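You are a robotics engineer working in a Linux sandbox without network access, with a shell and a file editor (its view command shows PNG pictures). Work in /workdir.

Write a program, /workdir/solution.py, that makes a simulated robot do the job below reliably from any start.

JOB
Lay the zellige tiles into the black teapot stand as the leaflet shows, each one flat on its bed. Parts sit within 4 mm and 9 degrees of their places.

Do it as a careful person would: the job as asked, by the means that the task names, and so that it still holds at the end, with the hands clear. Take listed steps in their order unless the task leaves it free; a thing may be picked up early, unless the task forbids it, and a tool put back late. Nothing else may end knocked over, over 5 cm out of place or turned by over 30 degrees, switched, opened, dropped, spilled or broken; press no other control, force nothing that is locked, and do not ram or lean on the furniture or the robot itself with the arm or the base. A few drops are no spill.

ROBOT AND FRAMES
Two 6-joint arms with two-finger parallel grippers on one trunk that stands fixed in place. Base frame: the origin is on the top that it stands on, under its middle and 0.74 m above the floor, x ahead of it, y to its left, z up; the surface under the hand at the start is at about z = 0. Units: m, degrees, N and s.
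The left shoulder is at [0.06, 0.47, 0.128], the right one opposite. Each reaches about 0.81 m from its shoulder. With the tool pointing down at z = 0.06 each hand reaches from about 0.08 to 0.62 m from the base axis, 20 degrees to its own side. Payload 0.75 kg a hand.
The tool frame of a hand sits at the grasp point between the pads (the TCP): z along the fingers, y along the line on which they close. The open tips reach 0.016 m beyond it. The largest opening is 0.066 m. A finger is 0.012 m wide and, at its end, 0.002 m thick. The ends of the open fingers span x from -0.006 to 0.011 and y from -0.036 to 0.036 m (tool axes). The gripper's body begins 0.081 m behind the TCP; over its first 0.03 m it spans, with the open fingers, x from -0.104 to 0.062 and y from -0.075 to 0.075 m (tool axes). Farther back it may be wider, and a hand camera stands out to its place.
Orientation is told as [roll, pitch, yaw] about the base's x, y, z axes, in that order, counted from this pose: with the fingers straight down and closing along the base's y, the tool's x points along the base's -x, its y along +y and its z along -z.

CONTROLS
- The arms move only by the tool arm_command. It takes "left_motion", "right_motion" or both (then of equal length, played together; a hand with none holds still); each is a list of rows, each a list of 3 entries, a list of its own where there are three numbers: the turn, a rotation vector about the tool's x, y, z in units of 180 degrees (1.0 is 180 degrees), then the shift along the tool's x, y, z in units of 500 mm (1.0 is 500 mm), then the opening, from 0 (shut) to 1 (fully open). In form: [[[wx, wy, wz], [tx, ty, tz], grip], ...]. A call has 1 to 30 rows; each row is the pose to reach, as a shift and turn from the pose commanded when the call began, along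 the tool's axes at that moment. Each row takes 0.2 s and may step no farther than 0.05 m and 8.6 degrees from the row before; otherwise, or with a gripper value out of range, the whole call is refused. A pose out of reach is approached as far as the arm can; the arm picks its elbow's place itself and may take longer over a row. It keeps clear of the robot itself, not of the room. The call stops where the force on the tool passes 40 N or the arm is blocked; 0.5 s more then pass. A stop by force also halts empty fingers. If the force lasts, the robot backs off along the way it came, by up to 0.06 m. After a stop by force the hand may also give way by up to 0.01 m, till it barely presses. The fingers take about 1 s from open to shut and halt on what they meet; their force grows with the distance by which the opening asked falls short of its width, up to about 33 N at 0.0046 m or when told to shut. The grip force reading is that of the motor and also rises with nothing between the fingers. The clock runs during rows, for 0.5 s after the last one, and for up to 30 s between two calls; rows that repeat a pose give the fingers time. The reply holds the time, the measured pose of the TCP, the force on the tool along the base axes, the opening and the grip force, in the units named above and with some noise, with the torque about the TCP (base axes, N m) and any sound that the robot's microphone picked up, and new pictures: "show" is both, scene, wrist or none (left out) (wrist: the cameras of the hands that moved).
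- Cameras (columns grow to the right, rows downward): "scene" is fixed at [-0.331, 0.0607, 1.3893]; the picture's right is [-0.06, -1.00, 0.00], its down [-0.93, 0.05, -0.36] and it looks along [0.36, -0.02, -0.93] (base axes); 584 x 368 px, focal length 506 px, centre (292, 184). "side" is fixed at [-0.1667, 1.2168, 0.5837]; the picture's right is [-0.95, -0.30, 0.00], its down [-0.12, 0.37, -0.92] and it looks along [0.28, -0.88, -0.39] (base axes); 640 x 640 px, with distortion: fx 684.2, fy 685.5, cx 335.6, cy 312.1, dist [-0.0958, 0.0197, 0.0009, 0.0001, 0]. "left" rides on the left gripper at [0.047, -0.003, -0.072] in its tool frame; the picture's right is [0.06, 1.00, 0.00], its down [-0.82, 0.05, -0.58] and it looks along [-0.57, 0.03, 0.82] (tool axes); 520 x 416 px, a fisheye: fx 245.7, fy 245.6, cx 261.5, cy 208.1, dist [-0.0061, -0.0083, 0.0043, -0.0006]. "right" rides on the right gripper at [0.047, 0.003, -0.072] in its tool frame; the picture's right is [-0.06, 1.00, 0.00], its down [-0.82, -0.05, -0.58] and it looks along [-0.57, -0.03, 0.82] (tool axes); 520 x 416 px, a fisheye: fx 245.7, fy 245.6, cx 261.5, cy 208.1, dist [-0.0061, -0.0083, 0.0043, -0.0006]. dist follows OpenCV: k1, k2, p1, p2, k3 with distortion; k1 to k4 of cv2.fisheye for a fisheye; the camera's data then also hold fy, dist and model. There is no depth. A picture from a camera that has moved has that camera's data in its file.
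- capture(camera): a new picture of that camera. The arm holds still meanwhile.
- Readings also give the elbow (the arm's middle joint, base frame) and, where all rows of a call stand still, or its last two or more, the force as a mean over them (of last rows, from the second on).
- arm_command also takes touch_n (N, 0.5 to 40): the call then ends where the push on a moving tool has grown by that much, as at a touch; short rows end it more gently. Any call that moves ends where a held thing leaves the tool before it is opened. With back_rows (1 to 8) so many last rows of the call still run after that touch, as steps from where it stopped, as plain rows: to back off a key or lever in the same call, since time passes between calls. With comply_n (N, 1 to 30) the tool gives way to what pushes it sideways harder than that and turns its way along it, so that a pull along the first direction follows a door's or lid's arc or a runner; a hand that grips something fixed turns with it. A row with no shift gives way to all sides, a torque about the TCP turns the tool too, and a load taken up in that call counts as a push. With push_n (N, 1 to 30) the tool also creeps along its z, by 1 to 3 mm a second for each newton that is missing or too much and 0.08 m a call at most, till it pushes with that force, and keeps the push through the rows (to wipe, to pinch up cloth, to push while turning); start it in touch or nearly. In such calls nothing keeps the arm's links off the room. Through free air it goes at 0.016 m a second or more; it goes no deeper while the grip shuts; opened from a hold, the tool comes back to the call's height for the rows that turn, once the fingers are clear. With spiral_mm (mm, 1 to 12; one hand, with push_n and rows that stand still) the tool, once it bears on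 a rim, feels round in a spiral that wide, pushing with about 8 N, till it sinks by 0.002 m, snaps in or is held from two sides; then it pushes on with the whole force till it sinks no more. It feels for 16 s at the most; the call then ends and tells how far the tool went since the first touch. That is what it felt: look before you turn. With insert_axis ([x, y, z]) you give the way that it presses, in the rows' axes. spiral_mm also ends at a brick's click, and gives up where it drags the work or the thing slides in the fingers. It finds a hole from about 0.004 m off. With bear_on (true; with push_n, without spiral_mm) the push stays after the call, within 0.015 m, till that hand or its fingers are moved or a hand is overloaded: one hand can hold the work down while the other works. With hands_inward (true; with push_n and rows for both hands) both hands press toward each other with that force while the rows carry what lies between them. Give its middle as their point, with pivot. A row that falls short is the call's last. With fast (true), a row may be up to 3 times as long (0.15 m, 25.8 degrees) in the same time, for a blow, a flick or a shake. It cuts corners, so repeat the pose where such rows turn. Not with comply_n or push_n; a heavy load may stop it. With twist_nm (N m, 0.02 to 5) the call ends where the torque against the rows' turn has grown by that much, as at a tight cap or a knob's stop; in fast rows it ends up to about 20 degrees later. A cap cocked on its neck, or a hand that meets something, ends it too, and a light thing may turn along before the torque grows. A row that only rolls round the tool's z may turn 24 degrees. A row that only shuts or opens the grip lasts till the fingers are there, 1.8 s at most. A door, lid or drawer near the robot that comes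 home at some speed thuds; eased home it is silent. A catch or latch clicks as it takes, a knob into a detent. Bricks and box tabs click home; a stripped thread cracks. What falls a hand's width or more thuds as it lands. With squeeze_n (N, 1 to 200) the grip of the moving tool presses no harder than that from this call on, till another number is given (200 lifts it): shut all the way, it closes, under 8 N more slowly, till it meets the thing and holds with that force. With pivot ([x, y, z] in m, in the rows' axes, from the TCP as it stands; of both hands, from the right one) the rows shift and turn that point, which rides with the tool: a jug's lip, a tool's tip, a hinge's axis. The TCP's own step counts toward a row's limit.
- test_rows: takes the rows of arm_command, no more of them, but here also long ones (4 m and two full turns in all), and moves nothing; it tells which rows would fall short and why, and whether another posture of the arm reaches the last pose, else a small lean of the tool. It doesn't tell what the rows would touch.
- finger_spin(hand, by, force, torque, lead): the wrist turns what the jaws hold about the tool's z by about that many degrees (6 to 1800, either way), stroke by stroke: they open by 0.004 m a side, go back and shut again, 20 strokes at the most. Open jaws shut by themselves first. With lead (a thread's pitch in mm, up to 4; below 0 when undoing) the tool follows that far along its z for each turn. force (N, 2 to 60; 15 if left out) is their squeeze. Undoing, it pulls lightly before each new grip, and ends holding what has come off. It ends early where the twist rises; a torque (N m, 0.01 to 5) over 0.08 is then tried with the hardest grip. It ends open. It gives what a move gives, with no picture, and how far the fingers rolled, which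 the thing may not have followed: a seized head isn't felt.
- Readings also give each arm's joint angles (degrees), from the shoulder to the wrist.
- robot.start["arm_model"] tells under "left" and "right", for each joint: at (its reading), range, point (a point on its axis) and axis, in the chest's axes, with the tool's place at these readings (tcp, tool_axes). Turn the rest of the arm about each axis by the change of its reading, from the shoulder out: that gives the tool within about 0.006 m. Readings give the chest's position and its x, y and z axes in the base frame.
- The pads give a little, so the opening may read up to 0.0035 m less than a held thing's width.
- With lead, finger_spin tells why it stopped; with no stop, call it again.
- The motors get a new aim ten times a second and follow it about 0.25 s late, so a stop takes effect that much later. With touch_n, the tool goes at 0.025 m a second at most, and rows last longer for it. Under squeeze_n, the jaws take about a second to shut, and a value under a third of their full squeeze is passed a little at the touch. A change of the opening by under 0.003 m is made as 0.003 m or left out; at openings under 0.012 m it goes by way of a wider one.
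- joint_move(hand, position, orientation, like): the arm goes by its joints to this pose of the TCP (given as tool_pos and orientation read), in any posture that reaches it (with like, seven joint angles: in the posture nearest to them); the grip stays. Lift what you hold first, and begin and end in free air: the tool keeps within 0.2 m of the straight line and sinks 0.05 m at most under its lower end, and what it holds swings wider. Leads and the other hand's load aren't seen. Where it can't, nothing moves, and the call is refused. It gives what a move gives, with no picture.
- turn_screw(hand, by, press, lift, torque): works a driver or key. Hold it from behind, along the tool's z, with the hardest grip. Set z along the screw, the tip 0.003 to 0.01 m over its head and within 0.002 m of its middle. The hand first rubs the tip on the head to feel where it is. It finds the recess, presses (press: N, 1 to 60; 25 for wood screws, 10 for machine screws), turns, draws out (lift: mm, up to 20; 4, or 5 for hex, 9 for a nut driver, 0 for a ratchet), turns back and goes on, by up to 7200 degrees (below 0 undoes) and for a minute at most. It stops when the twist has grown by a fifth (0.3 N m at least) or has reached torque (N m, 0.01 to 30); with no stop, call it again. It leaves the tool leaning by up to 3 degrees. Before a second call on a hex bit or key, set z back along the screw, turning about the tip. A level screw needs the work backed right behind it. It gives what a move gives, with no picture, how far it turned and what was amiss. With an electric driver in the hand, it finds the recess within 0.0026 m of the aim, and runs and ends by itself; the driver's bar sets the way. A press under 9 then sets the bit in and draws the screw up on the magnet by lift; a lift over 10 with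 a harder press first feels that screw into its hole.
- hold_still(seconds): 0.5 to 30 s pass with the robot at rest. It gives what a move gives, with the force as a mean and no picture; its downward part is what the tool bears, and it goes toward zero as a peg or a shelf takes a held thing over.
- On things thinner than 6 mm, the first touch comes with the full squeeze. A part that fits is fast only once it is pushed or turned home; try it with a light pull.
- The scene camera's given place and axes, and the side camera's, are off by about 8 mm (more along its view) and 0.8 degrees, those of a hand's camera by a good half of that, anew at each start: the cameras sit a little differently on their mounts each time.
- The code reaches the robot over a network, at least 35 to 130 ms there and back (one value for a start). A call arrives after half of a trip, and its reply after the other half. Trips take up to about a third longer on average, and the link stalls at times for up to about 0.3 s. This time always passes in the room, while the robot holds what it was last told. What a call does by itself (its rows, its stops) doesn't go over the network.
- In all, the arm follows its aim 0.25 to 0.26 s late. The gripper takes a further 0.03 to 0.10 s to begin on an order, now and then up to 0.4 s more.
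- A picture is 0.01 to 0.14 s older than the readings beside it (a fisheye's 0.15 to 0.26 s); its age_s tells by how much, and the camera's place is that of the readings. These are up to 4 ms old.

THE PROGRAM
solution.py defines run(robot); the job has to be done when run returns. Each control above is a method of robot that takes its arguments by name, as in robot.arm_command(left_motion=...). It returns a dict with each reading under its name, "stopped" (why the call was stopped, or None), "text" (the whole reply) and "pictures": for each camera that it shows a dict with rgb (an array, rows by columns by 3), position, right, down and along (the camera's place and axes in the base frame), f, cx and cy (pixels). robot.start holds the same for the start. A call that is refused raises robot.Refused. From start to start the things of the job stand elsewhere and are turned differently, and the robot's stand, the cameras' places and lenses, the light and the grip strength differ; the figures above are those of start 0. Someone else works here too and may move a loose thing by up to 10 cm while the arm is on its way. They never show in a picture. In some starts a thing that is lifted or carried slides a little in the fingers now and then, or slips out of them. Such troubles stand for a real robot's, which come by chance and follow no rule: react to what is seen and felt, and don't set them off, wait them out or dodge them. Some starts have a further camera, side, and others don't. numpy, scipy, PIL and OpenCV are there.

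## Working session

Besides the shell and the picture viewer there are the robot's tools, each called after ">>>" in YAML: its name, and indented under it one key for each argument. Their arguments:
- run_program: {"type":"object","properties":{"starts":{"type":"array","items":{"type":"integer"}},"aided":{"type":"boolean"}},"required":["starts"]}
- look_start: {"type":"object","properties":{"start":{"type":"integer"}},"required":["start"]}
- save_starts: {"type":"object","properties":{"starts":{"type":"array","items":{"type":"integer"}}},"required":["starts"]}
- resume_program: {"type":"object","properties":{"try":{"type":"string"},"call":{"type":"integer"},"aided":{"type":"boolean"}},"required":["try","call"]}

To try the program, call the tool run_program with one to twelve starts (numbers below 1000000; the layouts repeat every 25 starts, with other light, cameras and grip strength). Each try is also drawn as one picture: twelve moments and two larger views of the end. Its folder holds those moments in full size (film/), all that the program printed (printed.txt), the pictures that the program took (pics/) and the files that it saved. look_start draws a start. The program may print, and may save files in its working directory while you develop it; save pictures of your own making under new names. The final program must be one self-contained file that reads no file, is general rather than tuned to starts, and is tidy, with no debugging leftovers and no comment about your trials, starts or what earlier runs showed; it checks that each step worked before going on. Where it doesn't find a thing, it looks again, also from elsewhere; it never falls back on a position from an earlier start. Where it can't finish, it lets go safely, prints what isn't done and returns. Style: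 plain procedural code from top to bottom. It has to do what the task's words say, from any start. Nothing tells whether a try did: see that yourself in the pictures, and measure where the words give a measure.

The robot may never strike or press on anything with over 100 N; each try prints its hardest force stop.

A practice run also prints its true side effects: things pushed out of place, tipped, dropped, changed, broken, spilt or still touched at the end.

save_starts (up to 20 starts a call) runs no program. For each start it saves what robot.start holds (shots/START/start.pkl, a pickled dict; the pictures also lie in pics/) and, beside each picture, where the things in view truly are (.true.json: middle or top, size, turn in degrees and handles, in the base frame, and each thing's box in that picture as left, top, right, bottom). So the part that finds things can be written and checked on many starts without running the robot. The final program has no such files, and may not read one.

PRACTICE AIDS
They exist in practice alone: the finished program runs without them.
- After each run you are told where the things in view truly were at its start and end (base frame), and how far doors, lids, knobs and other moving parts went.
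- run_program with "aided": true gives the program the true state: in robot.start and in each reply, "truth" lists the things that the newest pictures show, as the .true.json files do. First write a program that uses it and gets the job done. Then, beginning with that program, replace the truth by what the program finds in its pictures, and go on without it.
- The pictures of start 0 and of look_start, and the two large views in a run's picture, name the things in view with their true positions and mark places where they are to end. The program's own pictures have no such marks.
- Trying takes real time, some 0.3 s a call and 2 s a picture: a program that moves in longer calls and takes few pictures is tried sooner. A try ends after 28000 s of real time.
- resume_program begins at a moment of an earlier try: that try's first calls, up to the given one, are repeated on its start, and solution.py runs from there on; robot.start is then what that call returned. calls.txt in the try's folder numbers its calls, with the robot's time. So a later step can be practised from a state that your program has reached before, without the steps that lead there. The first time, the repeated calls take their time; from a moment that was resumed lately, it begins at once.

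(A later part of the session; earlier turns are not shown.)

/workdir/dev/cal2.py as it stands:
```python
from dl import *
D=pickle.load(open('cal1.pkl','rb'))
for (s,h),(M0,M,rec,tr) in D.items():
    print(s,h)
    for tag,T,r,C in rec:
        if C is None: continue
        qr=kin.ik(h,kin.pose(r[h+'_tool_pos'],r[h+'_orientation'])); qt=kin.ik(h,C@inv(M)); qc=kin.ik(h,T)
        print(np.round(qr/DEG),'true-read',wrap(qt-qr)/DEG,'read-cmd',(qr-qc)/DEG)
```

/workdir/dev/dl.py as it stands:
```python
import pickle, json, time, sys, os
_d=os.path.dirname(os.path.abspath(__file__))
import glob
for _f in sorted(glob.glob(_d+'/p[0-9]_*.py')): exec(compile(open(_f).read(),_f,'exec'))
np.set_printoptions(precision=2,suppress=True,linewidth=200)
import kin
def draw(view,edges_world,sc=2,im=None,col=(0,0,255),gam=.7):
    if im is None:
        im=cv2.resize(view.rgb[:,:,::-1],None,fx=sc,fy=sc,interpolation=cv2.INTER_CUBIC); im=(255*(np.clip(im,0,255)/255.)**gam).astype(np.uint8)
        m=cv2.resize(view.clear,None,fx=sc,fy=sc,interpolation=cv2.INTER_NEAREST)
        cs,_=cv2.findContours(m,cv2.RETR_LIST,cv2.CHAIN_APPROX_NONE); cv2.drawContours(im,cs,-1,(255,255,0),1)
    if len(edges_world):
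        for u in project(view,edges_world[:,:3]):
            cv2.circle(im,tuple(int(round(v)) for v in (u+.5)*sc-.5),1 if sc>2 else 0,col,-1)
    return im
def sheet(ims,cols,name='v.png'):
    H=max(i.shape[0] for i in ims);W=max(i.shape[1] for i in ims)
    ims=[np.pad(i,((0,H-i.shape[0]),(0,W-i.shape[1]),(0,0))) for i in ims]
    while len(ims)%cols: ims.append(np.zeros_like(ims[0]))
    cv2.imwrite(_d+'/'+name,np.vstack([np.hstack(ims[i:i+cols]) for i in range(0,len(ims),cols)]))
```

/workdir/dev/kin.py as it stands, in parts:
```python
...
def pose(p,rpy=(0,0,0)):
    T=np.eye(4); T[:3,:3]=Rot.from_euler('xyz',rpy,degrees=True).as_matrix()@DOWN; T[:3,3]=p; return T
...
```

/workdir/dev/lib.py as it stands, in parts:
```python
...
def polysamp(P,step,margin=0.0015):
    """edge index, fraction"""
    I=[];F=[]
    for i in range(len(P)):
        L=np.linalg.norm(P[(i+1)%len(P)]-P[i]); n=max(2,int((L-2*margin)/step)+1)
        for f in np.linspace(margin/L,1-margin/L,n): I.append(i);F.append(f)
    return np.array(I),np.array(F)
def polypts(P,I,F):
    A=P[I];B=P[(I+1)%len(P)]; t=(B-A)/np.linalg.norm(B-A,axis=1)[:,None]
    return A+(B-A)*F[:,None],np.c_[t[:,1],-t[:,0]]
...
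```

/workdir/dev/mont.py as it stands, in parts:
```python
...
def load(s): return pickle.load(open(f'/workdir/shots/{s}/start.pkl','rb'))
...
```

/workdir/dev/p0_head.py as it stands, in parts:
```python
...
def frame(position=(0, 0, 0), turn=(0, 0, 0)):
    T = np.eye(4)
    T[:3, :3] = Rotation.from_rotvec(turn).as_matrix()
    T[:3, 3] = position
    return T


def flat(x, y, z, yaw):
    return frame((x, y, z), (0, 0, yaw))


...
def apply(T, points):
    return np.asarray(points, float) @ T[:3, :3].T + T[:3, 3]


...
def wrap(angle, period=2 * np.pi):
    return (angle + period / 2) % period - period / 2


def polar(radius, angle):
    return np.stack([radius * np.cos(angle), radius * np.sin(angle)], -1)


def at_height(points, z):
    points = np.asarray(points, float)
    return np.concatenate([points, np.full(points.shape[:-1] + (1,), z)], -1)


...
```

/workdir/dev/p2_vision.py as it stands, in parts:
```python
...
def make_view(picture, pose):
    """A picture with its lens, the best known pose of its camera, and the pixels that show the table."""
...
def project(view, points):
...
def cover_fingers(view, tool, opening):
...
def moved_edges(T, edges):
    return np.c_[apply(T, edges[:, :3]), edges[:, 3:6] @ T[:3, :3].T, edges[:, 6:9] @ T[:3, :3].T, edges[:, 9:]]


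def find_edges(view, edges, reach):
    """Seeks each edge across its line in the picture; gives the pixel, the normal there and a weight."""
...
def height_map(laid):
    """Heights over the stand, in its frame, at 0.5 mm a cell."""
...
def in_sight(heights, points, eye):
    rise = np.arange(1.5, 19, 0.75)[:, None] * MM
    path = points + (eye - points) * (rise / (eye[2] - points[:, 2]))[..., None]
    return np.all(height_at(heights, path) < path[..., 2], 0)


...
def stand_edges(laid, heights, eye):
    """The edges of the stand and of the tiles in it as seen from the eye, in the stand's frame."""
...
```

```bash
cd /workdir/dev; python cal2.py
```

```text
0 right
[ 62.  63.  27.  -0. 104. 157.] true-read [-0.12 -1.13  1.28  1.46 -1.56 -3.97] read-cmd [-0.28  0.51  0.99  0.07 -0.12 -0.19]
[ 66.  47.  52.  -5.  86. 138.] true-read [-0.03 -0.75  0.39  1.36 -0.97 -3.86] read-cmd [-0.16  1.89  0.31  0.11 -0.05  0.2 ]
[ 69.  51.  41.  -4.  93. 116.] true-read [-0.06 -1.05  0.96  1.43 -1.47 -3.9 ] read-cmd [-0.34  0.5   0.81 -0.12  0.25  0.48]
[59. 58. 28. -5. 97. 81.] true-read [-0.75  0.11 -0.78  2.42 -0.   -4.21] read-cmd [ 0.04  1.2  -0.31  0.27  0.64  0.39]
[62. 52. 44.  3. 88. 59.] true-read [-0.01 -1.    0.92  1.38 -1.35 -3.86] read-cmd [-0.23  2.23 -0.21 -0.13  0.15  0.42]
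[64. 54. 39. -4. 85. 37.] true-read [ 0.05 -1.23  1.36  1.16 -1.65 -3.72] read-cmd [-0.24  1.11 -0.19  0.01  0.73  0.25]
[59. 53. 39.  5. 92.  7.] true-read [-0.36 -1.52  2.03  1.84 -2.16 -4.43] read-cmd [ 0.28  2.1   0.28 -0.13  0.34  0.42]
[ 66.  53.  43.   4.  76. -11.] true-read [ 0.   -1.33  1.56  1.34 -2.02 -3.88] read-cmd [-0.38  0.7   0.14  0.12  0.29 -0.06]
[ 61.  47.  57.   6.  73. -42.] true-read [-0.13 -0.93  0.83  1.48 -1.25 -4.08] read-cmd [ 0.19  2.21 -0.44 -0.28  0.53  0.4 ]
[ 64.  49.  44.  -3.  94. -62.] true-read [-0.46 -1.12  1.15  2.04 -1.54 -4.51] read-cmd [-0.29  0.47  1.03  0.08 -0.04  0.44]
[ 70.  49.  44.  -5.  92. -80.] true-read [ 0.53 -0.81  0.65  0.5  -1.17 -3.09] read-cmd [-0.18  1.64  1.03  0.09  0.18  0.47]
[  65.   44.   51.    5.   83. -110.] true-read [ 0.11 -1.05  0.91  1.12 -1.39 -3.83] read-cmd [ 0.2   2.1   0.09 -0.15  0.17  0.33]
[  68.   43.   55.   -2.   84. -131.] true-read [-0.4  -0.96  0.63  1.87 -1.17 -4.09] read-cmd [-0.21  2.12 -0.09 -0.05  0.04  0.33]
[  61.   34.   70.    3.   71. -164.] true-read [ 0.17 -1.45  1.25  0.87 -1.78 -3.64] read-cmd [ 0.36  1.78  0.15 -0.36  0.02  0.59]
[ 62.  52.  37.   4.  96. -29.] true-read [-0.34 -1.51  1.85  1.79 -2.01 -4.29] read-cmd [-0.3   0.7   0.72  0.    0.15 -0.4 ]
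[67. 53. 44. -4. 85. 49.] true-read [-0.07 -1.15  1.08  1.64 -1.46 -3.96] read-cmd [-0.3   0.37  0.48  0.02 -0.06 -0.42]
[65. 49. 52. -4. 79. 92.] true-read [-0.04 -0.88  0.7   1.44 -1.27 -3.88] read-cmd [ 0.18  1.84  0.46  0.13  0.04 -0.33]
[61. 49. 51. -7. 87. 94.] true-read [-0.07 -0.96  0.87  1.37 -1.33 -3.82] read-cmd [ 0.34  1.29  1.15  0.2  -0.38 -0.2 ]
[ 65.  44.  55.  -0.  78. -61.] true-read [-0.1  -0.64 -0.04  1.42 -0.37 -3.97] read-cmd [-0.32  1.87  0.3  -0.07  0.04  0.28]
[ 65.  46.  50.   4.  79. -82.] true-read [-0.02 -0.79  0.48  1.33 -1.06 -3.95] read-cmd [ 0.31  0.84  0.29 -0.16  0.4   0.25]
[ 59.  46.  51.   8.  84. -28.] true-read [-0.23 -1.24  1.16  1.51 -1.37 -4.15] read-cmd [ 0.23  1.99  0.35 -0.23  0.19 -0.43]
[ 61.  38.  65.   4.  69. -50.] true-read [-0.41 -1.09  1.    1.91 -1.38 -4.65] read-cmd [-0.37  1.91  0.15  0.25  0.27  0.16]
0 left
[-61.  38.  64.  -0.  73. 163.] true-read [-0.42  0.41 -0.92  1.55  0.68  0.98] read-cmd [ 0.33  0.37  0.99 -0.01 -0.01 -0.13]
[-68.  38.  63.   5.  79. 131.] true-read [-0.96  0.59 -1.23  2.39  1.03  0.36] read-cmd [ 0.3   1.83  0.96 -0.2  -0.13  0.39]
[-67.  38.  67.  -1.  72. 110.] true-read [-0.52  0.44 -1.08  1.74  1.    1.08] read-cmd [-0.43  0.8   0.37  0.2   0.25  0.33]
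[-70.  48.  44.  -2.  90.  81.] true-read [-0.84  1.72 -3.27  2.25  2.54  0.68] read-cmd [ 0.08  0.32  1.35  0.17 -0.26  0.16]
[-63.  51.  46.  -4.  88.  64.] true-read [-0.47  0.72 -1.59  1.66  1.38  1.11] read-cmd [-0.23  0.26  0.82  0.37 -0.42  0.19]
[-59.  37.  68.  -4.  70.  44.] true-read [-0.41  0.55 -1.1   1.53  1.12  1.21] read-cmd [-0.48  1.78  0.2   0.08  0.15  0.18]
[-64.  44.  55.  -8.  74.  15.] true-read [-0.61  0.07 -0.38  1.75  0.46  0.88] read-cmd [0.18 0.78 0.52 0.22 0.19 0.14]
[-62.  43.  58.  -5.  82.  -8.] true-read [-0.56  0.36 -0.88  1.69  0.9   0.92] read-cmd [-0.13  2.23 -0.29 -0.18  0.23  0.6 ]
[-63.  59.  33.  -3.  87. -36.] true-read [-0.73  0.66 -1.45  1.87  1.11  0.74] read-cmd [ 0.27  0.76  0.37 -0.07  0.54  0.07]
[-65.  44.  59.   2.  76. -62.] true-read [-0.65  0.23 -0.7   1.61  0.69  0.9 ] read-cmd [0.17 2.04 0.08 0.   0.26 0.47]
[-62.  52.  36.   3.  90. -83.] true-read [-0.82  1.52 -2.93  2.03  2.13  0.67] read-cmd [-0.16  0.63  0.91  0.02 -0.04  0.49]
[ -58.   48.   46.   -4.   93. -104.] true-read [-0.62  0.18 -0.58  1.72  0.47  0.92] read-cmd [-0.22  2.12 -0.17  0.15  0.13  0.25]
[ -64.   41.   58.    3.   86. -135.] true-read [-1.    0.25 -0.68  2.24  0.51  0.55] read-cmd [0.19 1.95 0.03 0.02 0.14 0.32]
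[ -67.   38.   64.    5.   85. -163.] true-read [-1.15  0.1  -0.28  2.56  0.2   0.47] read-cmd [ 0.28  1.83  0.   -0.02  0.06  0.2 ]
[-66.  47.  50.  10.  81. -76.] true-read [-0.74  0.66 -1.45  1.77  1.28  0.8 ] read-cmd [-0.24  0.61  0.75 -0.08  0.14 -0.27]
[-69.  39.  61.   1.  78.  83.] true-read [-0.52  0.67 -1.52  1.79  1.44  1.25] read-cmd [ 0.31  1.97  0.19 -0.09 -0.12 -0.11]
[-62.  50.  44.  -3.  89.  27.] true-read [-0.37  0.43 -0.95  1.43  0.81  1.3 ] read-cmd [-0.31  0.56  0.88  0.29 -0.14  0.18]
[-62.  44.  62.  -2.  66.  17.] true-read [-0.5   0.36 -0.89  1.53  1.    1.22] read-cmd [0.29 2.08 0.18 0.12 0.17 0.46]
[-67.  58.  29.   4.  99.   1.] true-read [-0.61 -0.08 -0.2   1.76  0.27  0.93] read-cmd [ 0.2  -0.17  2.34 -0.13 -0.99  0.14]
[-58.  50.  45.  -0.  92. -88.] true-read [-0.57  0.41 -1.    1.62  0.78  0.9 ] read-cmd [-0.23  2.1   0.3   0.19 -0.12  0.2 ]
[-60.  47.  49.   1.  78. -52.] true-read [-0.61  0.16 -0.66  1.62  0.62  0.9 ] read-cmd [ 0.18  2.08  0.32 -0.01 -0.08 -0.46]
[-61.  40.  65.  -7.  71.  43.] true-read [-0.49  0.49 -1.04  1.68  1.1   1.09] read-cmd [ 0.25  1.98  0.2   0.29  0.08 -0.28]
2 right
[ 62.  63.  27.  -0. 104. 157.] true-read [-0.55 -0.74  0.78  1.83 -0.81  3.28] read-cmd [-0.29  0.54  1.11  0.08 -0.38 -0.31]
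[ 66.  47.  52.  -5.  85. 138.] true-read [-0.36 -0.74  0.7   1.6  -0.7   3.45] read-cmd [-0.33  1.83  0.42 -0.03 -0.08  0.35]
[ 69.  51.  42.  -4.  92. 116.] true-read [-0.37 -0.79  0.86  1.69 -0.78  3.34] read-cmd [-0.27  0.17  1.58  0.02 -0.59  0.47]
[59. 58. 29. -5. 96. 81.] true-read [-0.79  0.01 -0.44  2.2   0.15  3.21] read-cmd [ 0.16  0.47  1.1  -0.12 -0.1   0.45]
[62. 52. 45.  3. 88. 59.] true-read [-0.42 -1.05  1.23  1.67 -1.06  3.4 ] read-cmd [-0.14  1.94  0.27 -0.24  0.14  0.3 ]
[64. 54. 40. -4. 84. 37.] true-read [-0.36 -1.11  1.38  1.55 -1.16  3.46] read-cmd [-0.25  0.58  0.98  0.01  0.08  0.18]
[59. 53. 40.  5. 92.  7.] true-read [-0.73 -1.49  2.2   2.1  -1.79  2.83] read-cmd [ 0.3   2.01  0.52 -0.21 -0.18  0.1 ]
[ 66.  53.  44.   4.  76. -11.] true-read [-0.34 -1.29  1.81  1.47 -1.63  3.55] read-cmd [-0.22  0.57  0.51  0.1   0.04  0.08]
[ 61.  46.  58.   6.  72. -42.] true-read [-0.51 -1.07  1.27  1.62 -0.99  3.33] read-cmd [ 0.3   1.8   0.51 -0.36 -0.25  0.57]
[ 64.  49.  45.  -3.  93. -62.] true-read [-0.81 -1.34  1.85  2.15 -1.63  2.78] read-cmd [-0.24  0.25  1.46  0.03 -0.35  0.4 ]
[ 70.  49.  44.  -5.  92. -80.] true-read [-0.02 -1.12  1.43  1.05 -1.25  3.96] read-cmd [-0.21  1.47  1.    0.12  0.04  0.22]
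[  65.   44.   51.    5.   83. -110.] true-read [-0.45 -0.9   0.96  1.69 -0.85  3.21] read-cmd [ 0.25  1.86  0.27 -0.05 -0.06  0.27]
[  68.   43.   55.   -1.   84. -131.] true-read [-0.44 -1.25  1.51  1.65 -1.37  3.39] read-cmd [-0.36  2.02 -0.04  0.22  0.07  0.14]
[  61.   34.   70.    3.   71. -165.] true-read [-0.46 -1.27  1.26  1.53 -1.2   3.3 ] read-cmd [ 0.25  1.62  0.44 -0.4  -0.29  0.37]
[ 62.  51.  38.   4.  96. -29.] true-read [-0.8  -1.61  2.36  2.19 -1.92  2.73] read-cmd [-0.37  0.49  1.05  0.03 -0.04 -0.59]
[67. 53. 43. -4. 85. 49.] true-read [-0.39 -0.95  1.13  1.72 -0.93  3.37] read-cmd [-0.31  0.66  0.14  0.04  0.28 -0.55]
[65. 49. 52. -4. 79. 93.] true-read [-0.43 -0.9   0.99  1.8  -0.9   3.26] read-cmd [0.24 1.88 0.27 0.03 0.02 0.04]
[61. 49. 51. -7. 87. 93.] true-read [-0.48 -0.96  1.12  1.73 -0.97  3.33] read-cmd [ 0.16  1.24  1.3   0.16 -0.53 -0.46]
[ 65.  45.  55.  -0.  79. -61.] true-read [-0.55 -0.96  0.84  1.73 -0.52  3.17] read-cmd [-0.34  1.94  0.28  0.03  0.17  0.34]
[ 65.  46.  51.   5.  79. -83.] true-read [-0.5  -1.06  1.25  1.71 -1.1   3.29] read-cmd [ 0.3   0.55  0.84 -0.04  0.14  0.  ]
[ 59.  46.  51.   8.  84. -28.] true-read [-0.64 -1.33  1.67  1.88 -1.3   3.02] read-cmd [ 0.24  2.05  0.3  -0.1   0.14 -0.45]
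[ 61.  38.  65.   4.  69. -50.] true-read [-0.84 -1.26  1.72  2.27 -1.61  2.52] read-cmd [-0.18  1.92 -0.03 -0.22  0.38  0.42]
2 left
[-61.  38.  64.  -0.  72. 163.] true-read [-2.93  1.04 -1.45  6.58 -1.2  -0.53] read-cmd [ 0.24  0.33  1.28  0.03 -0.35 -0.22]
[-68.  38.  63.   5.  79. 131.] true-read [-2.91  0.8  -0.84  6.51 -1.83 -0.6 ] read-cmd [ 0.12  1.56  0.97 -0.12 -0.07  0.3 ]
[-66.  38.  66.  -1.  72. 110.] true-read [-2.95  1.23 -1.76  6.57 -0.98 -0.24] read-cmd [-0.14  0.64 -0.16  0.03  0.46  0.36]
[-69.  48.  44.  -2.  90.  81.] true-read [-2.94  2.01 -3.17  6.63 -0.34 -0.24] read-cmd [ 0.33  0.49  1.18 -0.05 -0.09  0.31]
[-63.  52.  45.  -4.  89.  64.] true-read [-2.76  1.1  -1.63  6.3  -1.22 -0.14] read-cmd [-0.03  0.74 -0.12 -0.11  0.35  0.21]
[-59.  37.  67.  -5.  70.  44.] true-read [-2.8   0.75 -0.85  6.23 -1.72 -0.15] read-cmd [-0.23  1.92 -0.11 -0.08  0.46  0.27]
[-64.  44.  55.  -8.  74.  15.] true-read [-2.95  0.54 -0.53  6.61 -2.32 -0.5 ] read-cmd [0.18 0.79 0.64 0.06 0.31 0.28]
[-62.  43.  59.  -6.  82.  -8.] true-read [-2.9   0.61 -0.72  6.27 -2.   -0.39] read-cmd [-0.09  2.02  0.06 -0.28  0.07  0.57]
[-63.  58.  34.  -3.  86. -36.] true-read [-2.86  1.04 -1.35  6.48 -1.78 -0.39] read-cmd [ 0.24  0.38  1.36 -0.04 -0.29  0.19]
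[-65.  43.  59.   2.  75. -62.] true-read [-3.08  0.62 -0.64  6.63 -1.95 -0.57] read-cmd [ 0.31  1.78  0.56 -0.23 -0.38  0.26]
[-62.  52.  35.   3.  90. -83.] true-read [-3.2   1.99 -3.05  7.1  -0.41 -0.5 ] read-cmd [-0.22  0.66  0.88 -0.17 -0.01  0.33]
[ -58.   48.   46.   -4.   93. -104.] true-read [-3.22  0.7  -0.9   6.83 -1.84 -0.66] read-cmd [-0.26  2.22 -0.3   0.29  0.11  0.4 ]
[ -64.   41.   58.    3.   86. -135.] true-read [-3.46  0.74 -0.75  7.2  -1.87 -0.95] read-cmd [ 0.04  1.86  0.22 -0.13 -0.1   0.28]
[ -67.   38.   64.    5.   85. -163.] true-read [-3.5   0.92 -0.91  7.2  -1.68 -0.93] read-cmd [0.1  1.77 0.14 0.02 0.07 0.2 ]
[-66.  47.  51.   9.  80. -76.] true-read [-3.08  1.03 -1.34  6.74 -1.36 -0.48] read-cmd [-0.27  0.49  1.09 -0.2  -0.13 -0.42]
[-69.  39.  61.   1.  78.  83.] true-read [-2.9   1.57 -2.31  6.47 -0.61 -0.09] read-cmd [ 0.42  2.11 -0.15 -0.2   0.17 -0.28]
[-61.  50.  45.  -3.  89.  28.] true-read [-2.67  0.78 -0.99  6.01 -1.84 -0.06] read-cmd [-0.2   0.44  1.23  0.28 -0.22  0.6 ]
[-62.  44.  62.  -2.  66.  17.] true-read [-2.83  0.66 -0.77  6.44 -1.78 -0.22] read-cmd [ 0.27  1.94  0.18 -0.14  0.18  0.44]
[-66.  58.  29.   4.  99.   1.] true-read [-2.87  0.88 -1.25  6.43 -1.75 -0.27] read-cmd [ 0.36  0.34  1.64 -0.43 -0.51  0.2 ]
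[-58.  51.  45.  -0.  93. -88.] true-read [-3.09  0.69 -0.88  6.64 -1.83 -0.62] read-cmd [-0.31  2.3  -0.32  0.26  0.41  0.62]
[-60.  47.  49.   1.  78. -52.] true-read [-3.06  0.63 -0.73  6.81 -1.94 -0.57] read-cmd [ 0.15  2.06  0.09 -0.11  0.23 -0.28]
[-61.  40.  64.  -7.  71.  43.] true-read [-2.82  0.71 -0.81  6.31 -1.87 -0.21] read-cmd [ 0.31  1.94  0.12  0.09  0.1  -0.46]
```

View /workdir/start0/pics/000_scene.png

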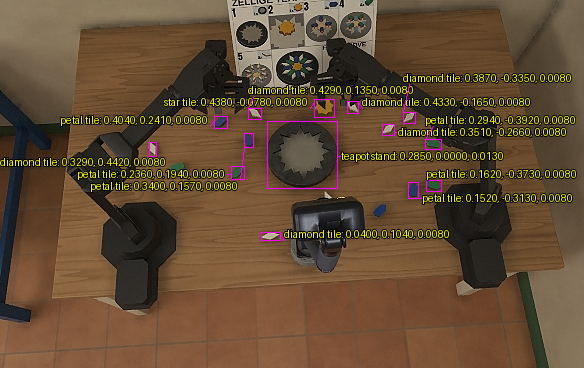

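View /workdir/dev/v.png

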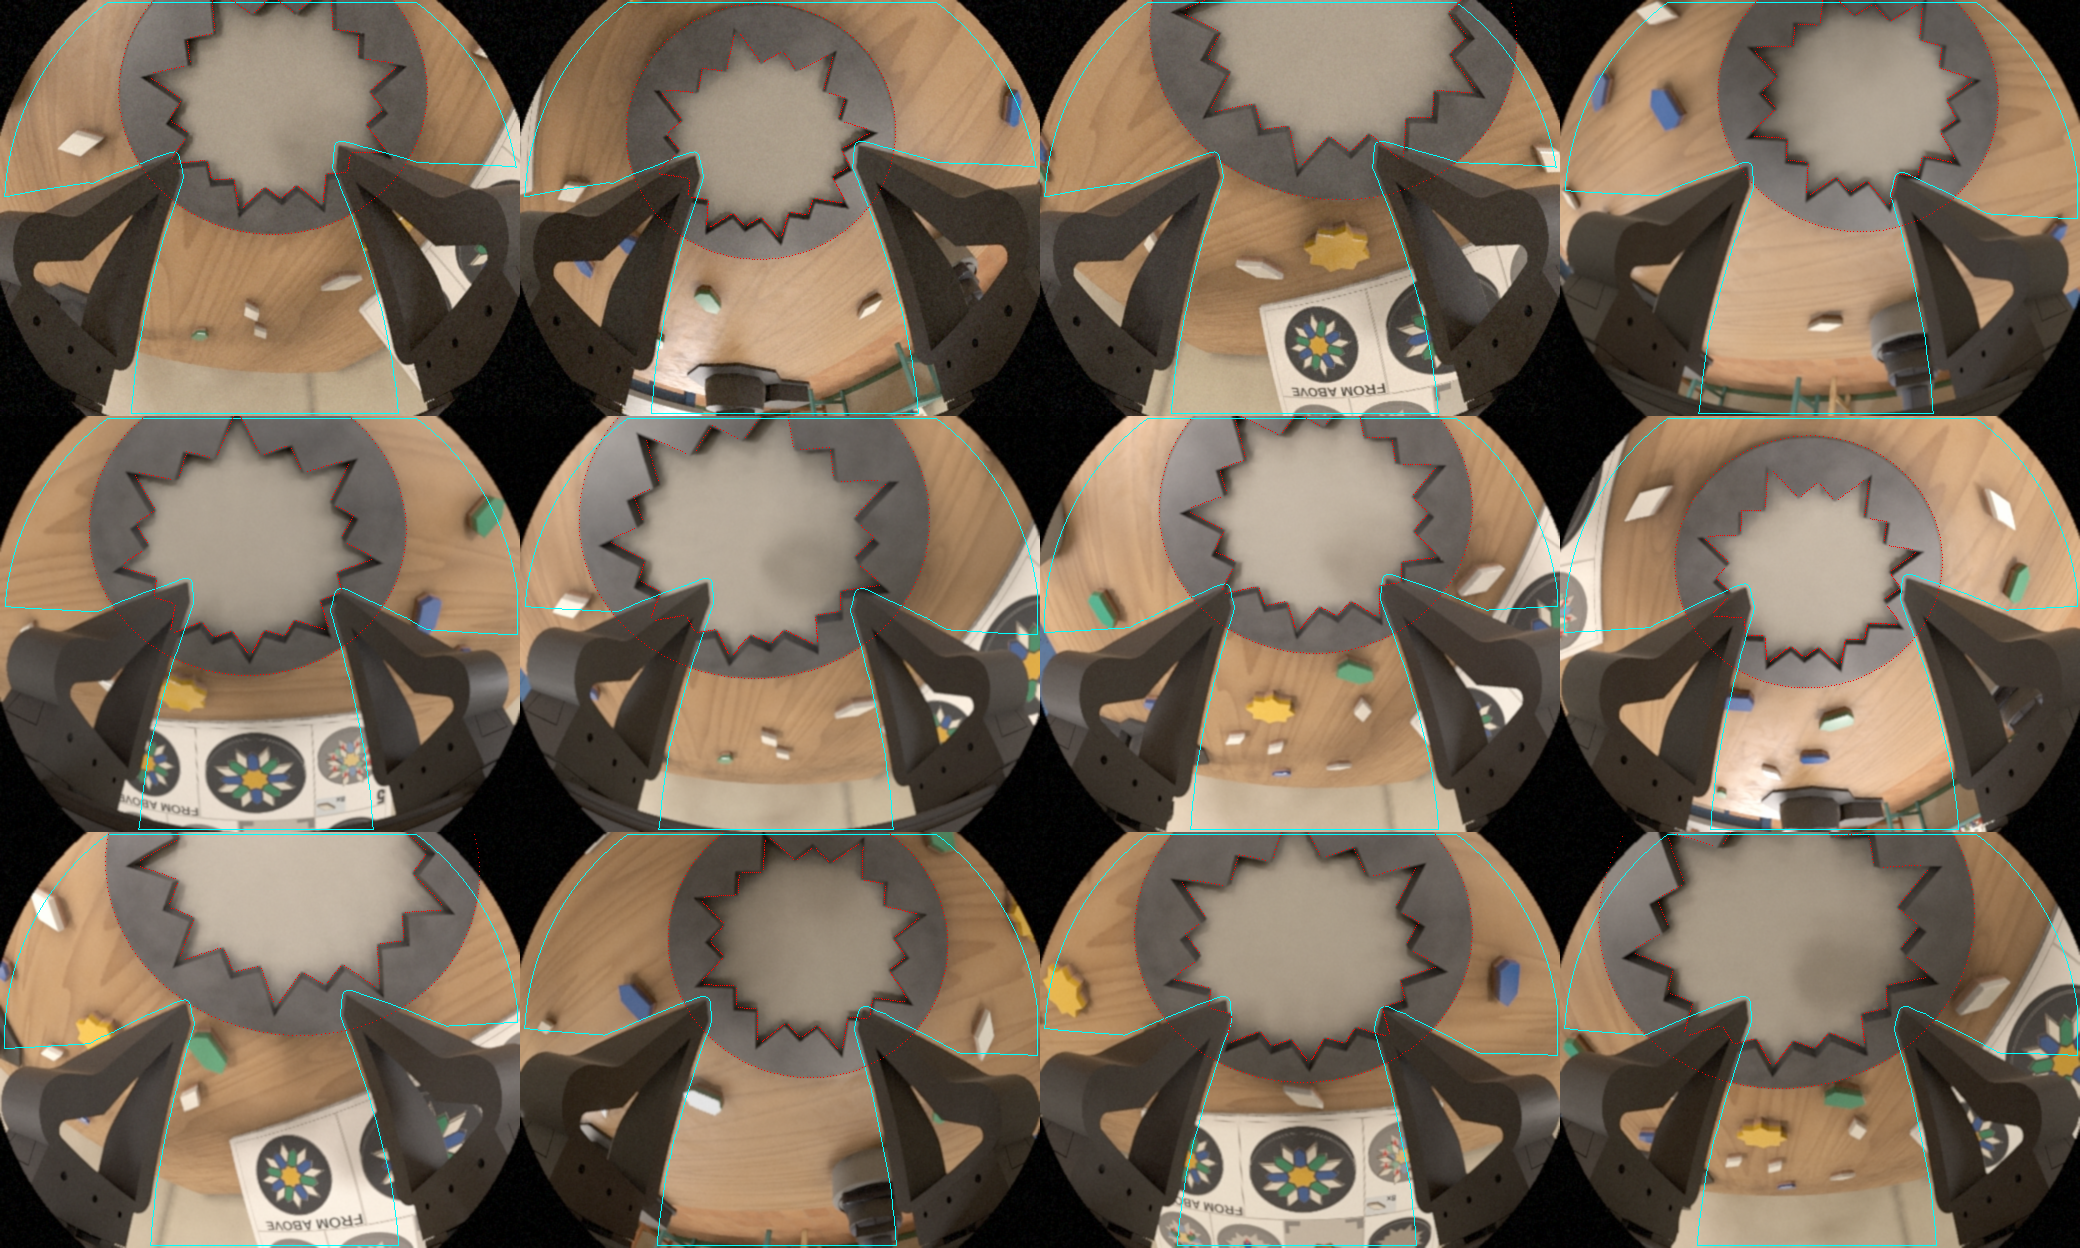

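```bash
cd /workdir/dev; cat > z1.py <<'EOF'
from dl import *
D=pickle.load(open('cal1.pkl','rb'))
M0,M,rec,tr=D[0,'left']
S=flat(*tr[0]['centre'][:2],0,wrap(tr[0]['yaw']*DEG,EIGHTH))
st=[x for x in rec if x[3] is not None]
ims=[]
for k in (3,10,4,7):
    tag,T,r,C=st[k]; p=r['pictures']['left']; v=make_view(p,C); cover_fingers(v,C@inv(M),0.066)
    im=draw(v,moved_edges(S,stand_edges([],height_map([]),apply(inv(S),C[:3,3]))),3)
    ims.append(im[:800,250:1300])
sheet(ims,2)
EOF
python z1.py
```

```text
(no output)
```

View /workdir/dev/v.png

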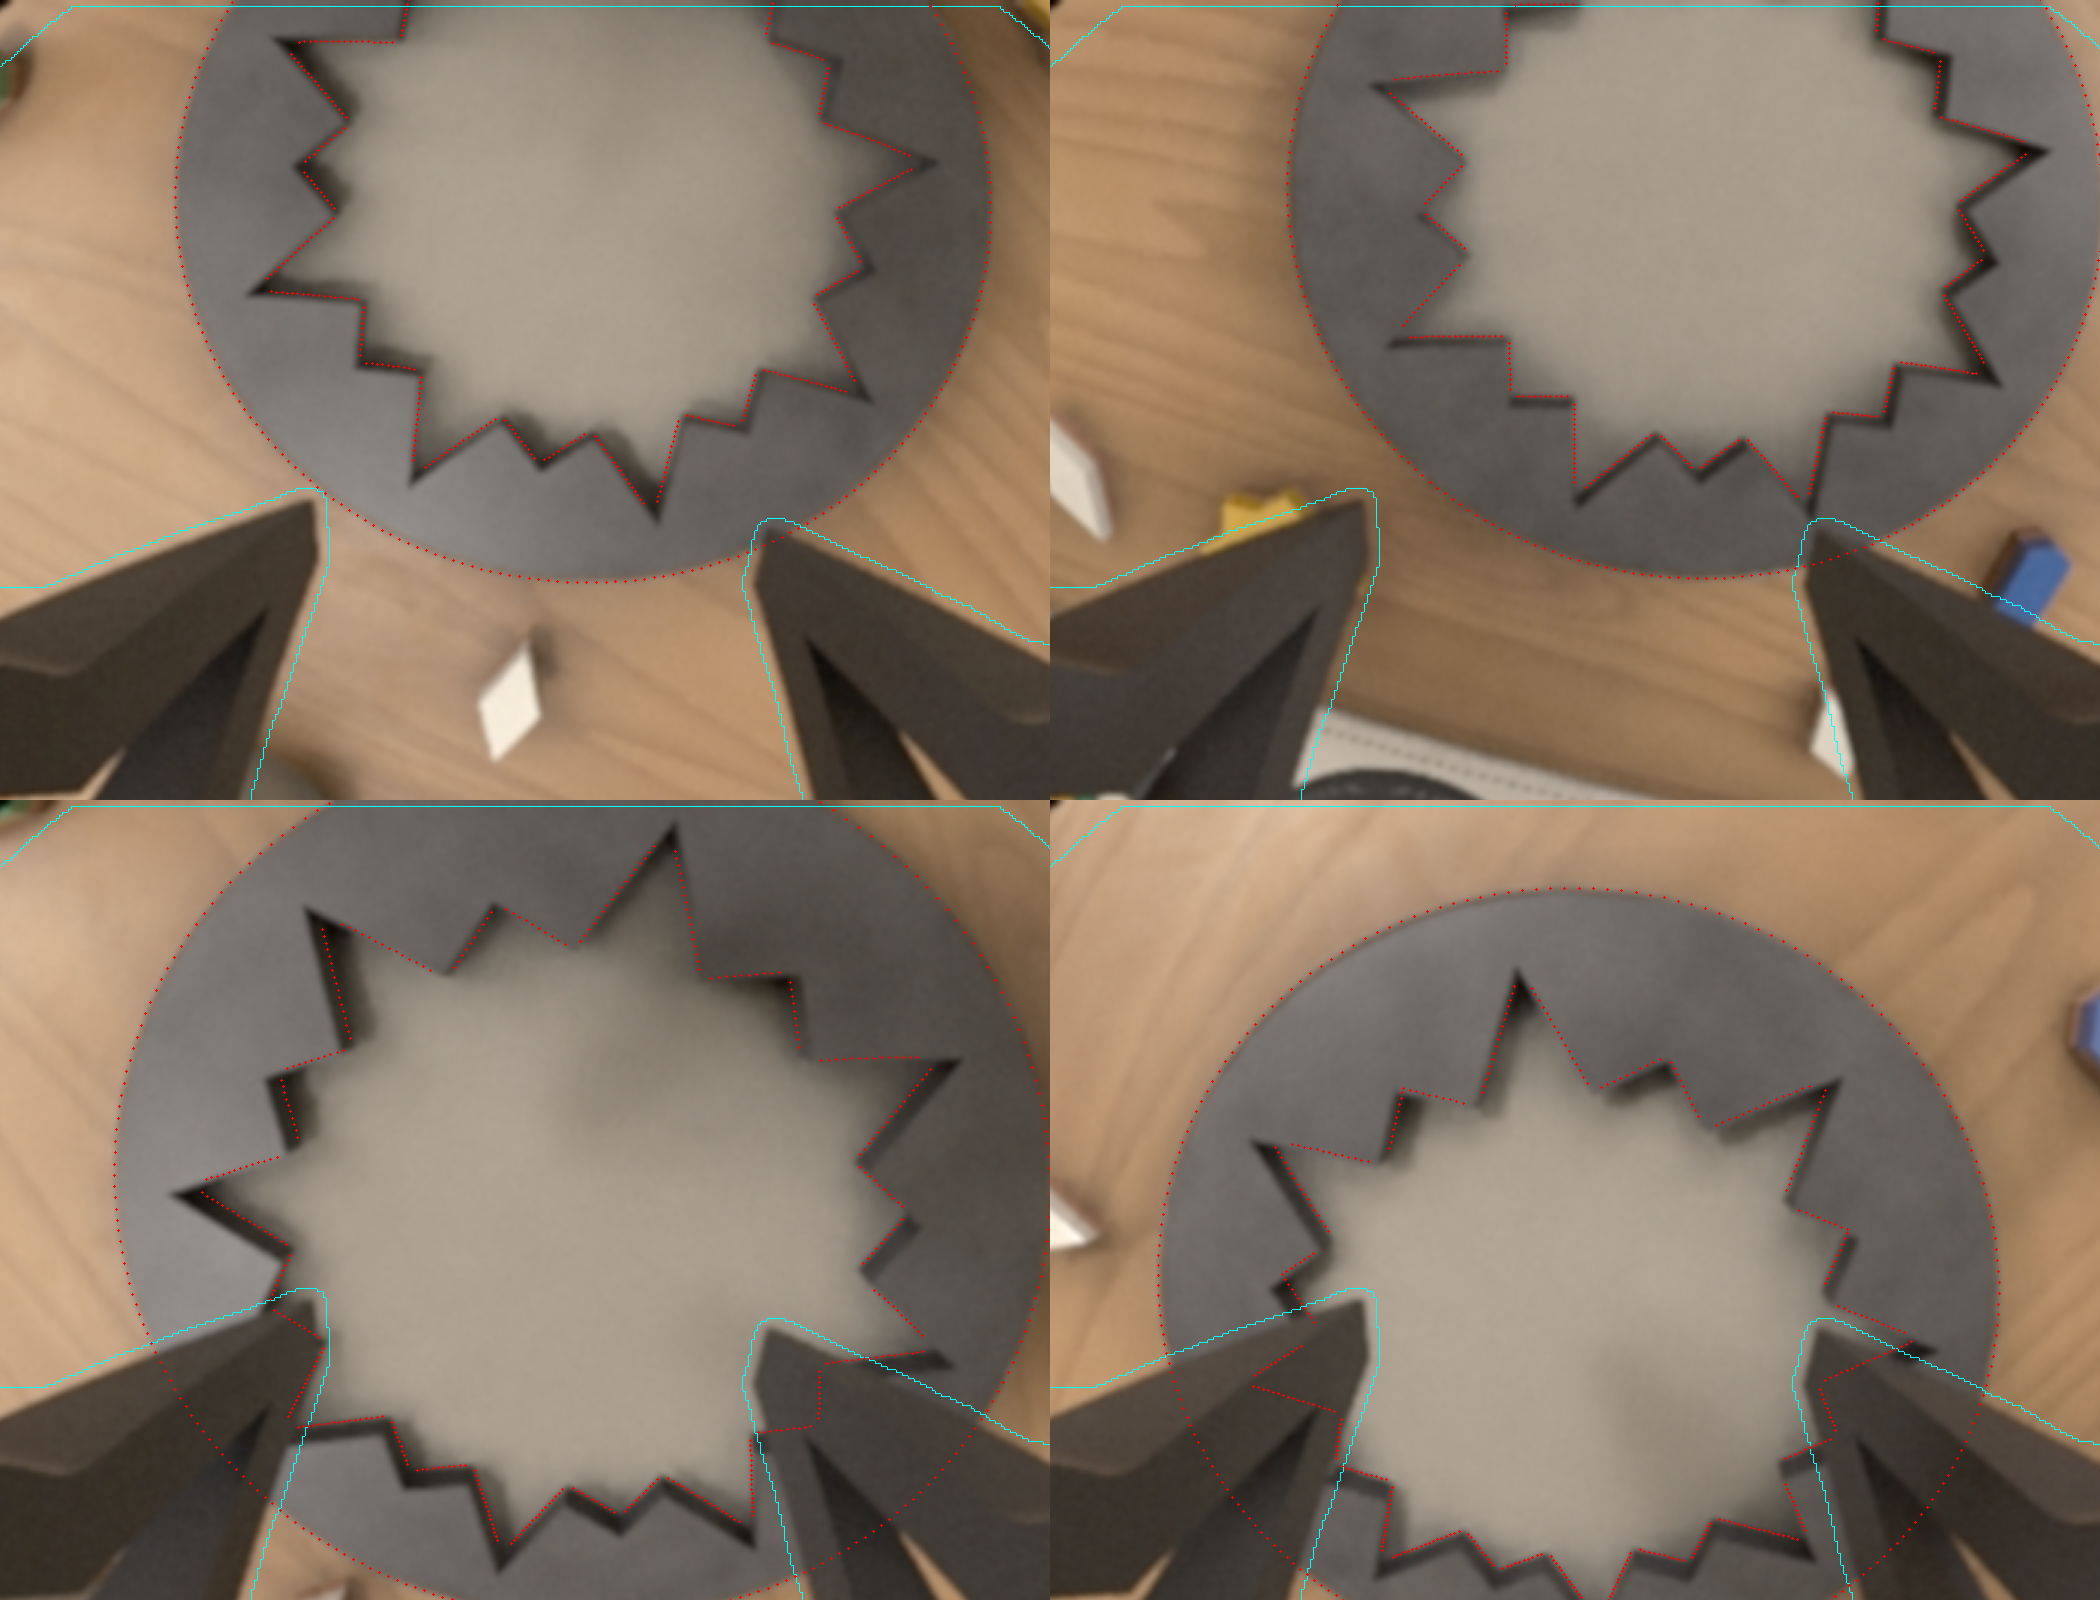

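```bash
cd /workdir/dev; cat > ba1.py <<'EOF'
from dl import *
from scipy.sparse import lil_matrix
D=pickle.load(open('cal1.pkl','rb'))
def recess(g): return polar(np.tile([g[0],g[1],g[2],g[1]],8)*MM,np.repeat(np.arange(8)*EIGHTH,4)+np.tile([0,g[3],22.5,45-g[3]],8)*DEG)
g=np.array([90.,62.3,73.2,11.25,18.,104.,0,0,0,0])  # r1 r2 r3 ang bed ring, bias(px): ring, top(wall), foot, top(bed)
import lib
I,F=lib.polysamp(recess(g),2*MM,2.5*MM)
ang=np.arange(120)*3*DEG
def pts(g):
    p,n=lib.polypts(recess(g),I,F); n=at_height(n,0)
    ring=at_height(polar(1.,ang),0)
    P=np.concatenate([ring*g[5]*MM+(0,0,RIM_Z),at_height(p,RIM_Z),at_height(p,g[4]*MM),at_height(p,RIM_Z)])
    return P,np.concatenate([ring,-n,n,n]),np.repeat([0,1,2,3],[len(ring)]+[len(p)]*3)
views=[]
for (s,h),(M0,M,rec,tr) in D.items():
    S=flat(*tr[0]['centre'][:2],0,wrap(tr[0]['yaw']*DEG,EIGHTH))
    for tag,T,r,C in rec:
        if C is None: continue
        v=make_view(r['pictures'][h],inv(S)@C); cover_fingers(v,v.pose@inv(M),0.066); v.key=(s,h); v.r=r; views.append(v)
H=height_map([])
def observe(v,g,reach):
    P,N,cl=pts(g); eye=v.pose[:3,3]
    mix=np.array([CONTRAST['rim'],(.35,.35,.3),(.35,.35,.3),(.35,.35,.3)])[cl]
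    E=np.c_[P,np.cross((0,0,1),N),N,mix,np.ones(len(P))]
    facing=np.sum((eye-P)*N,1); band=246*8*MM*np.abs(facing)/np.sum((eye-P)**2,1)
    ok=np.select([cl==0,cl==1,cl==2,cl==3],[facing<0,(facing>0)&(band>2.5),(facing<0)&(band>2.5),facing>0])
    ok&=(cl!=2)|in_sight(H,P-2*MM*N,eye)
    f,n,st,us=find_edges(v,E,reach); ok&=st>.3
    return np.flatnonzero(ok),f[ok],n[ok],band[ok]
for it,reach in enumerate((3,2,2,1.5)):
    obs=[observe(v,g,reach) for v in views]
    # gauss-newton with schur
    for _ in range(4):
        A=np.zeros((10,10));b=np.zeros(10);st=[];P,N,cl=pts(g);dP=[(pts(g+1e-3*e)[0]-P) for e in np.eye(10)[:6]];R=[]
        for v,(i,f,n,band) in zip(views,obs):
            u=project(v,P[i]); r=np.sum((f-u)*n,1)-g[6:][cl[i]]
            Jg=np.c_[np.stack([np.sum((project(v,P[i]+d[i])-u)*n,1)/1e-3 for d in dP],1),np.eye(4)[cl[i]]]
            sl=np.stack([np.sum((project(v,P[i]+1e-5*e)-u)*n,1)/1e-5 for e in np.eye(3)],1); Jp=np.c_[sl,np.cross(P[i],sl)]
            w=1/(1+(r/.4)**2)**2
            Hp=np.linalg.inv(Jp.T@(Jp*w[:,None]));B=Jp.T@(Jg*w[:,None]);bp=Jp.T@(w*r)
            A+=Jg.T@(Jg*w[:,None])-B.T@Hp@B;b+=Jg.T@(w*r)-B.T@Hp@bp;st.append((Hp,B,bp));R.append(np.c_[r,cl[i],band,np.full(len(r),v.key[0])])
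        A[5,5]+=1e6
        d=np.linalg.solve(A+1e-3*np.eye(10),b);g=g+d
        for v,(Hp,B,bp) in zip(views,st):
            x=Hp@(bp-B@d); v.pose=inv(frame(x[:3],x[3:]))@v.pose
    print(g)
R=np.concatenate(R)
for c in range(4):
  for s in (0,2):
    r=R[(R[:,1]==c)&(R[:,3]==s)]; print(c,s,len(r),np.percentile(r[:,0],[5,16,50,84,95]),[round(np.median(r[(r[:,2]>=a)&(r[:,2]<a+1),0]),2) for a in range(0,7) if ((r[:,2]>=a)&(r[:,2]<a+1)).sum()>20])
pickle.dump([(v.key,v.r,v.pose) for v in views],open('ba1.pkl','wb'))
EOF
python ba1.py
```

```text
Traceback (most recent call last):
  File "/workdir/dev/ba1.py", line 36, in <module>
    u=project(v,P[i]); r=np.sum((f-u)*n,1)-g[6:][cl[i]]
                                 ~^~
ValueError: operands could not be broadcast together with shapes (1128,2) (352,2) 
```

```bash
cd /workdir/dev; sed -i 's/,facing>0\])$/,facing>0]).astype(bool)/' ba1.py; python ba1.py
```

```text
[ 89.26  61.26  71.79  11.42  17.48 104.    -2.91   1.07  -1.14  -1.36]
[ 88.92  61.2   71.78  11.32  17.5  104.    -0.83   0.45  -0.61  -0.53]
[ 88.55  60.86  71.36  11.37  17.57 104.    -2.81   0.72  -0.86  -1.  ]
[ 88.25  60.76  71.27  11.31  17.54 104.     0.03   0.42  -0.56  -0.46]
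0 0 90 [-0.35 -0.02  0.87  2.02  2.21] [np.float64(0.89), np.float64(1.49)]
0 2 91 [-0.67  0.01  1.04  1.88  2.19] []
1 0 6169 [-0.3  -0.15 -0.01  0.13  0.22] [np.float64(-0.04), np.float64(0.0), np.float64(0.02), np.float64(0.0), np.float64(-0.01)]
1 2 6592 [-0.26 -0.13  0.    0.14  0.21] [np.float64(-0.03), np.float64(-0.0), np.float64(0.03), np.float64(0.02), np.float64(-0.02)]
2 0 5137 [-0.45 -0.2  -0.01  0.16  0.26] [np.float64(-0.05), np.float64(0.01), np.float64(-0.0), np.float64(-0.0), np.float64(-0.04)]
2 2 5629 [-0.38 -0.17 -0.    0.17  0.26] [np.float64(-0.06), np.float64(0.01), np.float64(0.03), np.float64(-0.01), np.float64(-0.02)]
3 0 257 [-0.42 -0.19  0.    0.23  0.41] [np.float64(0.01), np.float64(0.03), np.float64(-0.05)]
3 2 297 [-0.42 -0.2  -0.01  0.18  0.41] [np.float64(0.02), np.float64(0.0), np.float64(0.02), np.float64(-0.03)]
```

```bash
cd /workdir/dev; sed -n '1,/^for it,reach/p' ba1.py | head -n -1 > /tmp/t.py; cat >> /tmp/t.py <<'EOF'
ims=[]
for v in views[3:40:10]:
    i,f,n,band=observe(v,g,3); P,N,cl=pts(g); print(np.bincount(cl[i]))
    im=None
    for c,col in enumerate([(0,0,255),(0,255,0),(255,0,0),(0,255,255)]): im=draw(v,P[i][cl[i]==c],2,im,col)
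    ims.append(im)
sheet(ims,2)
EOF
cp /tmp/t.py t.py; python t.py
```

```text
[65 75 57 10]
[ 66 123 103   8]
[ 81 133 103]
[77 94 54]
```

```bash
cd /workdir/dev; sed -i 's/A\[5,5\]+=1e6/A[5,5]+=1e9; A[6,6]+=1e9/' ba1.py; python ba1.py; sed 's/v.key=(s,h)/v.rgb=cv2.GaussianBlur(255*(np.float32(r["pictures"][h]["rgb"])\/255)**2.2*2,(0,0),.6); v.key=(s,h)/; s/ba1.pkl/ba1g.pkl/' ba1.py > t.py; python t.py
```

```text
[ 88.19  61.05  71.74  11.16  17.67 104.    -0.    -0.87   0.56   0.27]
[ 87.83  60.89  71.56  11.14  17.69 104.    -0.    -1.     0.67   0.31]
[ 87.74  60.85  71.51  11.14  17.69 104.    -0.    -1.04   0.7    0.35]
[ 87.73  60.84  71.5   11.14  17.69 104.    -0.    -1.04   0.71   0.37]
0 0 3285 [-0.51 -0.27  0.    0.27  0.55] [np.float64(0.13), np.float64(0.13), np.float64(0.13), np.float64(0.13), np.float64(0.02), np.float64(-0.06)]
0 2 3254 [-0.62 -0.3  -0.02  0.25  0.66] [np.float64(0.22), np.float64(0.46), np.float64(0.27), np.float64(0.13), np.float64(0.02), np.float64(-0.08)]
1 0 5980 [-0.29 -0.16  0.    0.16  0.3 ] [np.float64(0.03), np.float64(0.03), np.float64(0.0), np.float64(-0.03), np.float64(-0.06)]
1 2 6483 [-0.27 -0.15 -0.    0.15  0.28] [np.float64(0.05), np.float64(0.03), np.float64(0.01), np.float64(-0.03), np.float64(-0.05)]
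2 0 5295 [-0.56 -0.25 -0.02  0.17  0.27] [np.float64(-0.09), np.float64(0.0), np.float64(0.01), np.float64(0.02), np.float64(-0.05)]
2 2 5782 [-0.47 -0.2  -0.01  0.17  0.27] [np.float64(-0.1), np.float64(0.02), np.float64(0.05), np.float64(-0.01), np.float64(-0.05)]
3 0 400 [-1.18 -0.51 -0.06  0.23  0.47] [np.float64(-0.05), np.float64(0.0), np.float64(-0.12), np.float64(-0.17)]
3 2 408 [-0.76 -0.34  0.04  0.3   0.7 ] [np.float64(0.05), np.float64(0.08), np.float64(0.0), np.float64(-0.28)]
[ 88.53  61.04  71.87  11.16  17.27 104.    -0.    -0.92   0.34   0.2 ]
[ 88.17  60.87  71.68  11.14  17.29 104.    -0.    -1.06   0.45   0.24]
[ 88.07  60.82  71.63  11.14  17.3  104.    -0.    -1.1    0.49   0.27]
[ 88.03  60.81  71.6   11.13  17.3  104.    -0.    -1.12   0.51   0.3 ]
0 0 3254 [-0.5  -0.26  0.01  0.24  0.5 ] [np.float64(0.21), np.float64(0.18), np.float64(0.14), np.float64(0.11), np.float64(0.02), np.float64(-0.04)]
0 2 3218 [-0.62 -0.29 -0.02  0.23  0.56] [np.float64(0.23), np.float64(0.51), np.float64(0.22), np.float64(0.13), np.float64(0.01), np.float64(-0.07)]
1 0 5488 [-0.22 -0.13  0.01  0.15  0.28] [np.float64(0.07), np.float64(0.04), np.float64(-0.01), np.float64(-0.03), np.float64(-0.04)]
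1 2 5734 [-0.22 -0.14 -0.01  0.12  0.22] [np.float64(0.06), np.float64(0.03), np.float64(-0.02), np.float64(-0.04), np.float64(-0.05)]
2 0 4449 [-0.38 -0.18  0.    0.15  0.25] [np.float64(-0.03), np.float64(0.0), np.float64(0.01), np.float64(0.0), np.float64(-0.02)]
2 2 4937 [-0.36 -0.17 -0.    0.13  0.24] [np.float64(-0.05), np.float64(0.01), np.float64(0.02), np.float64(-0.0), np.float64(-0.02)]
3 0 363 [-0.85 -0.44 -0.06  0.26  0.51] [np.float64(-0.05), np.float64(0.03), np.float64(-0.07), np.float64(-0.14)]
3 2 382 [-0.75 -0.35  0.04  0.31  0.71] [np.float64(0.06), np.float64(0.11), np.float64(0.06), np.float64(-0.29)]
```

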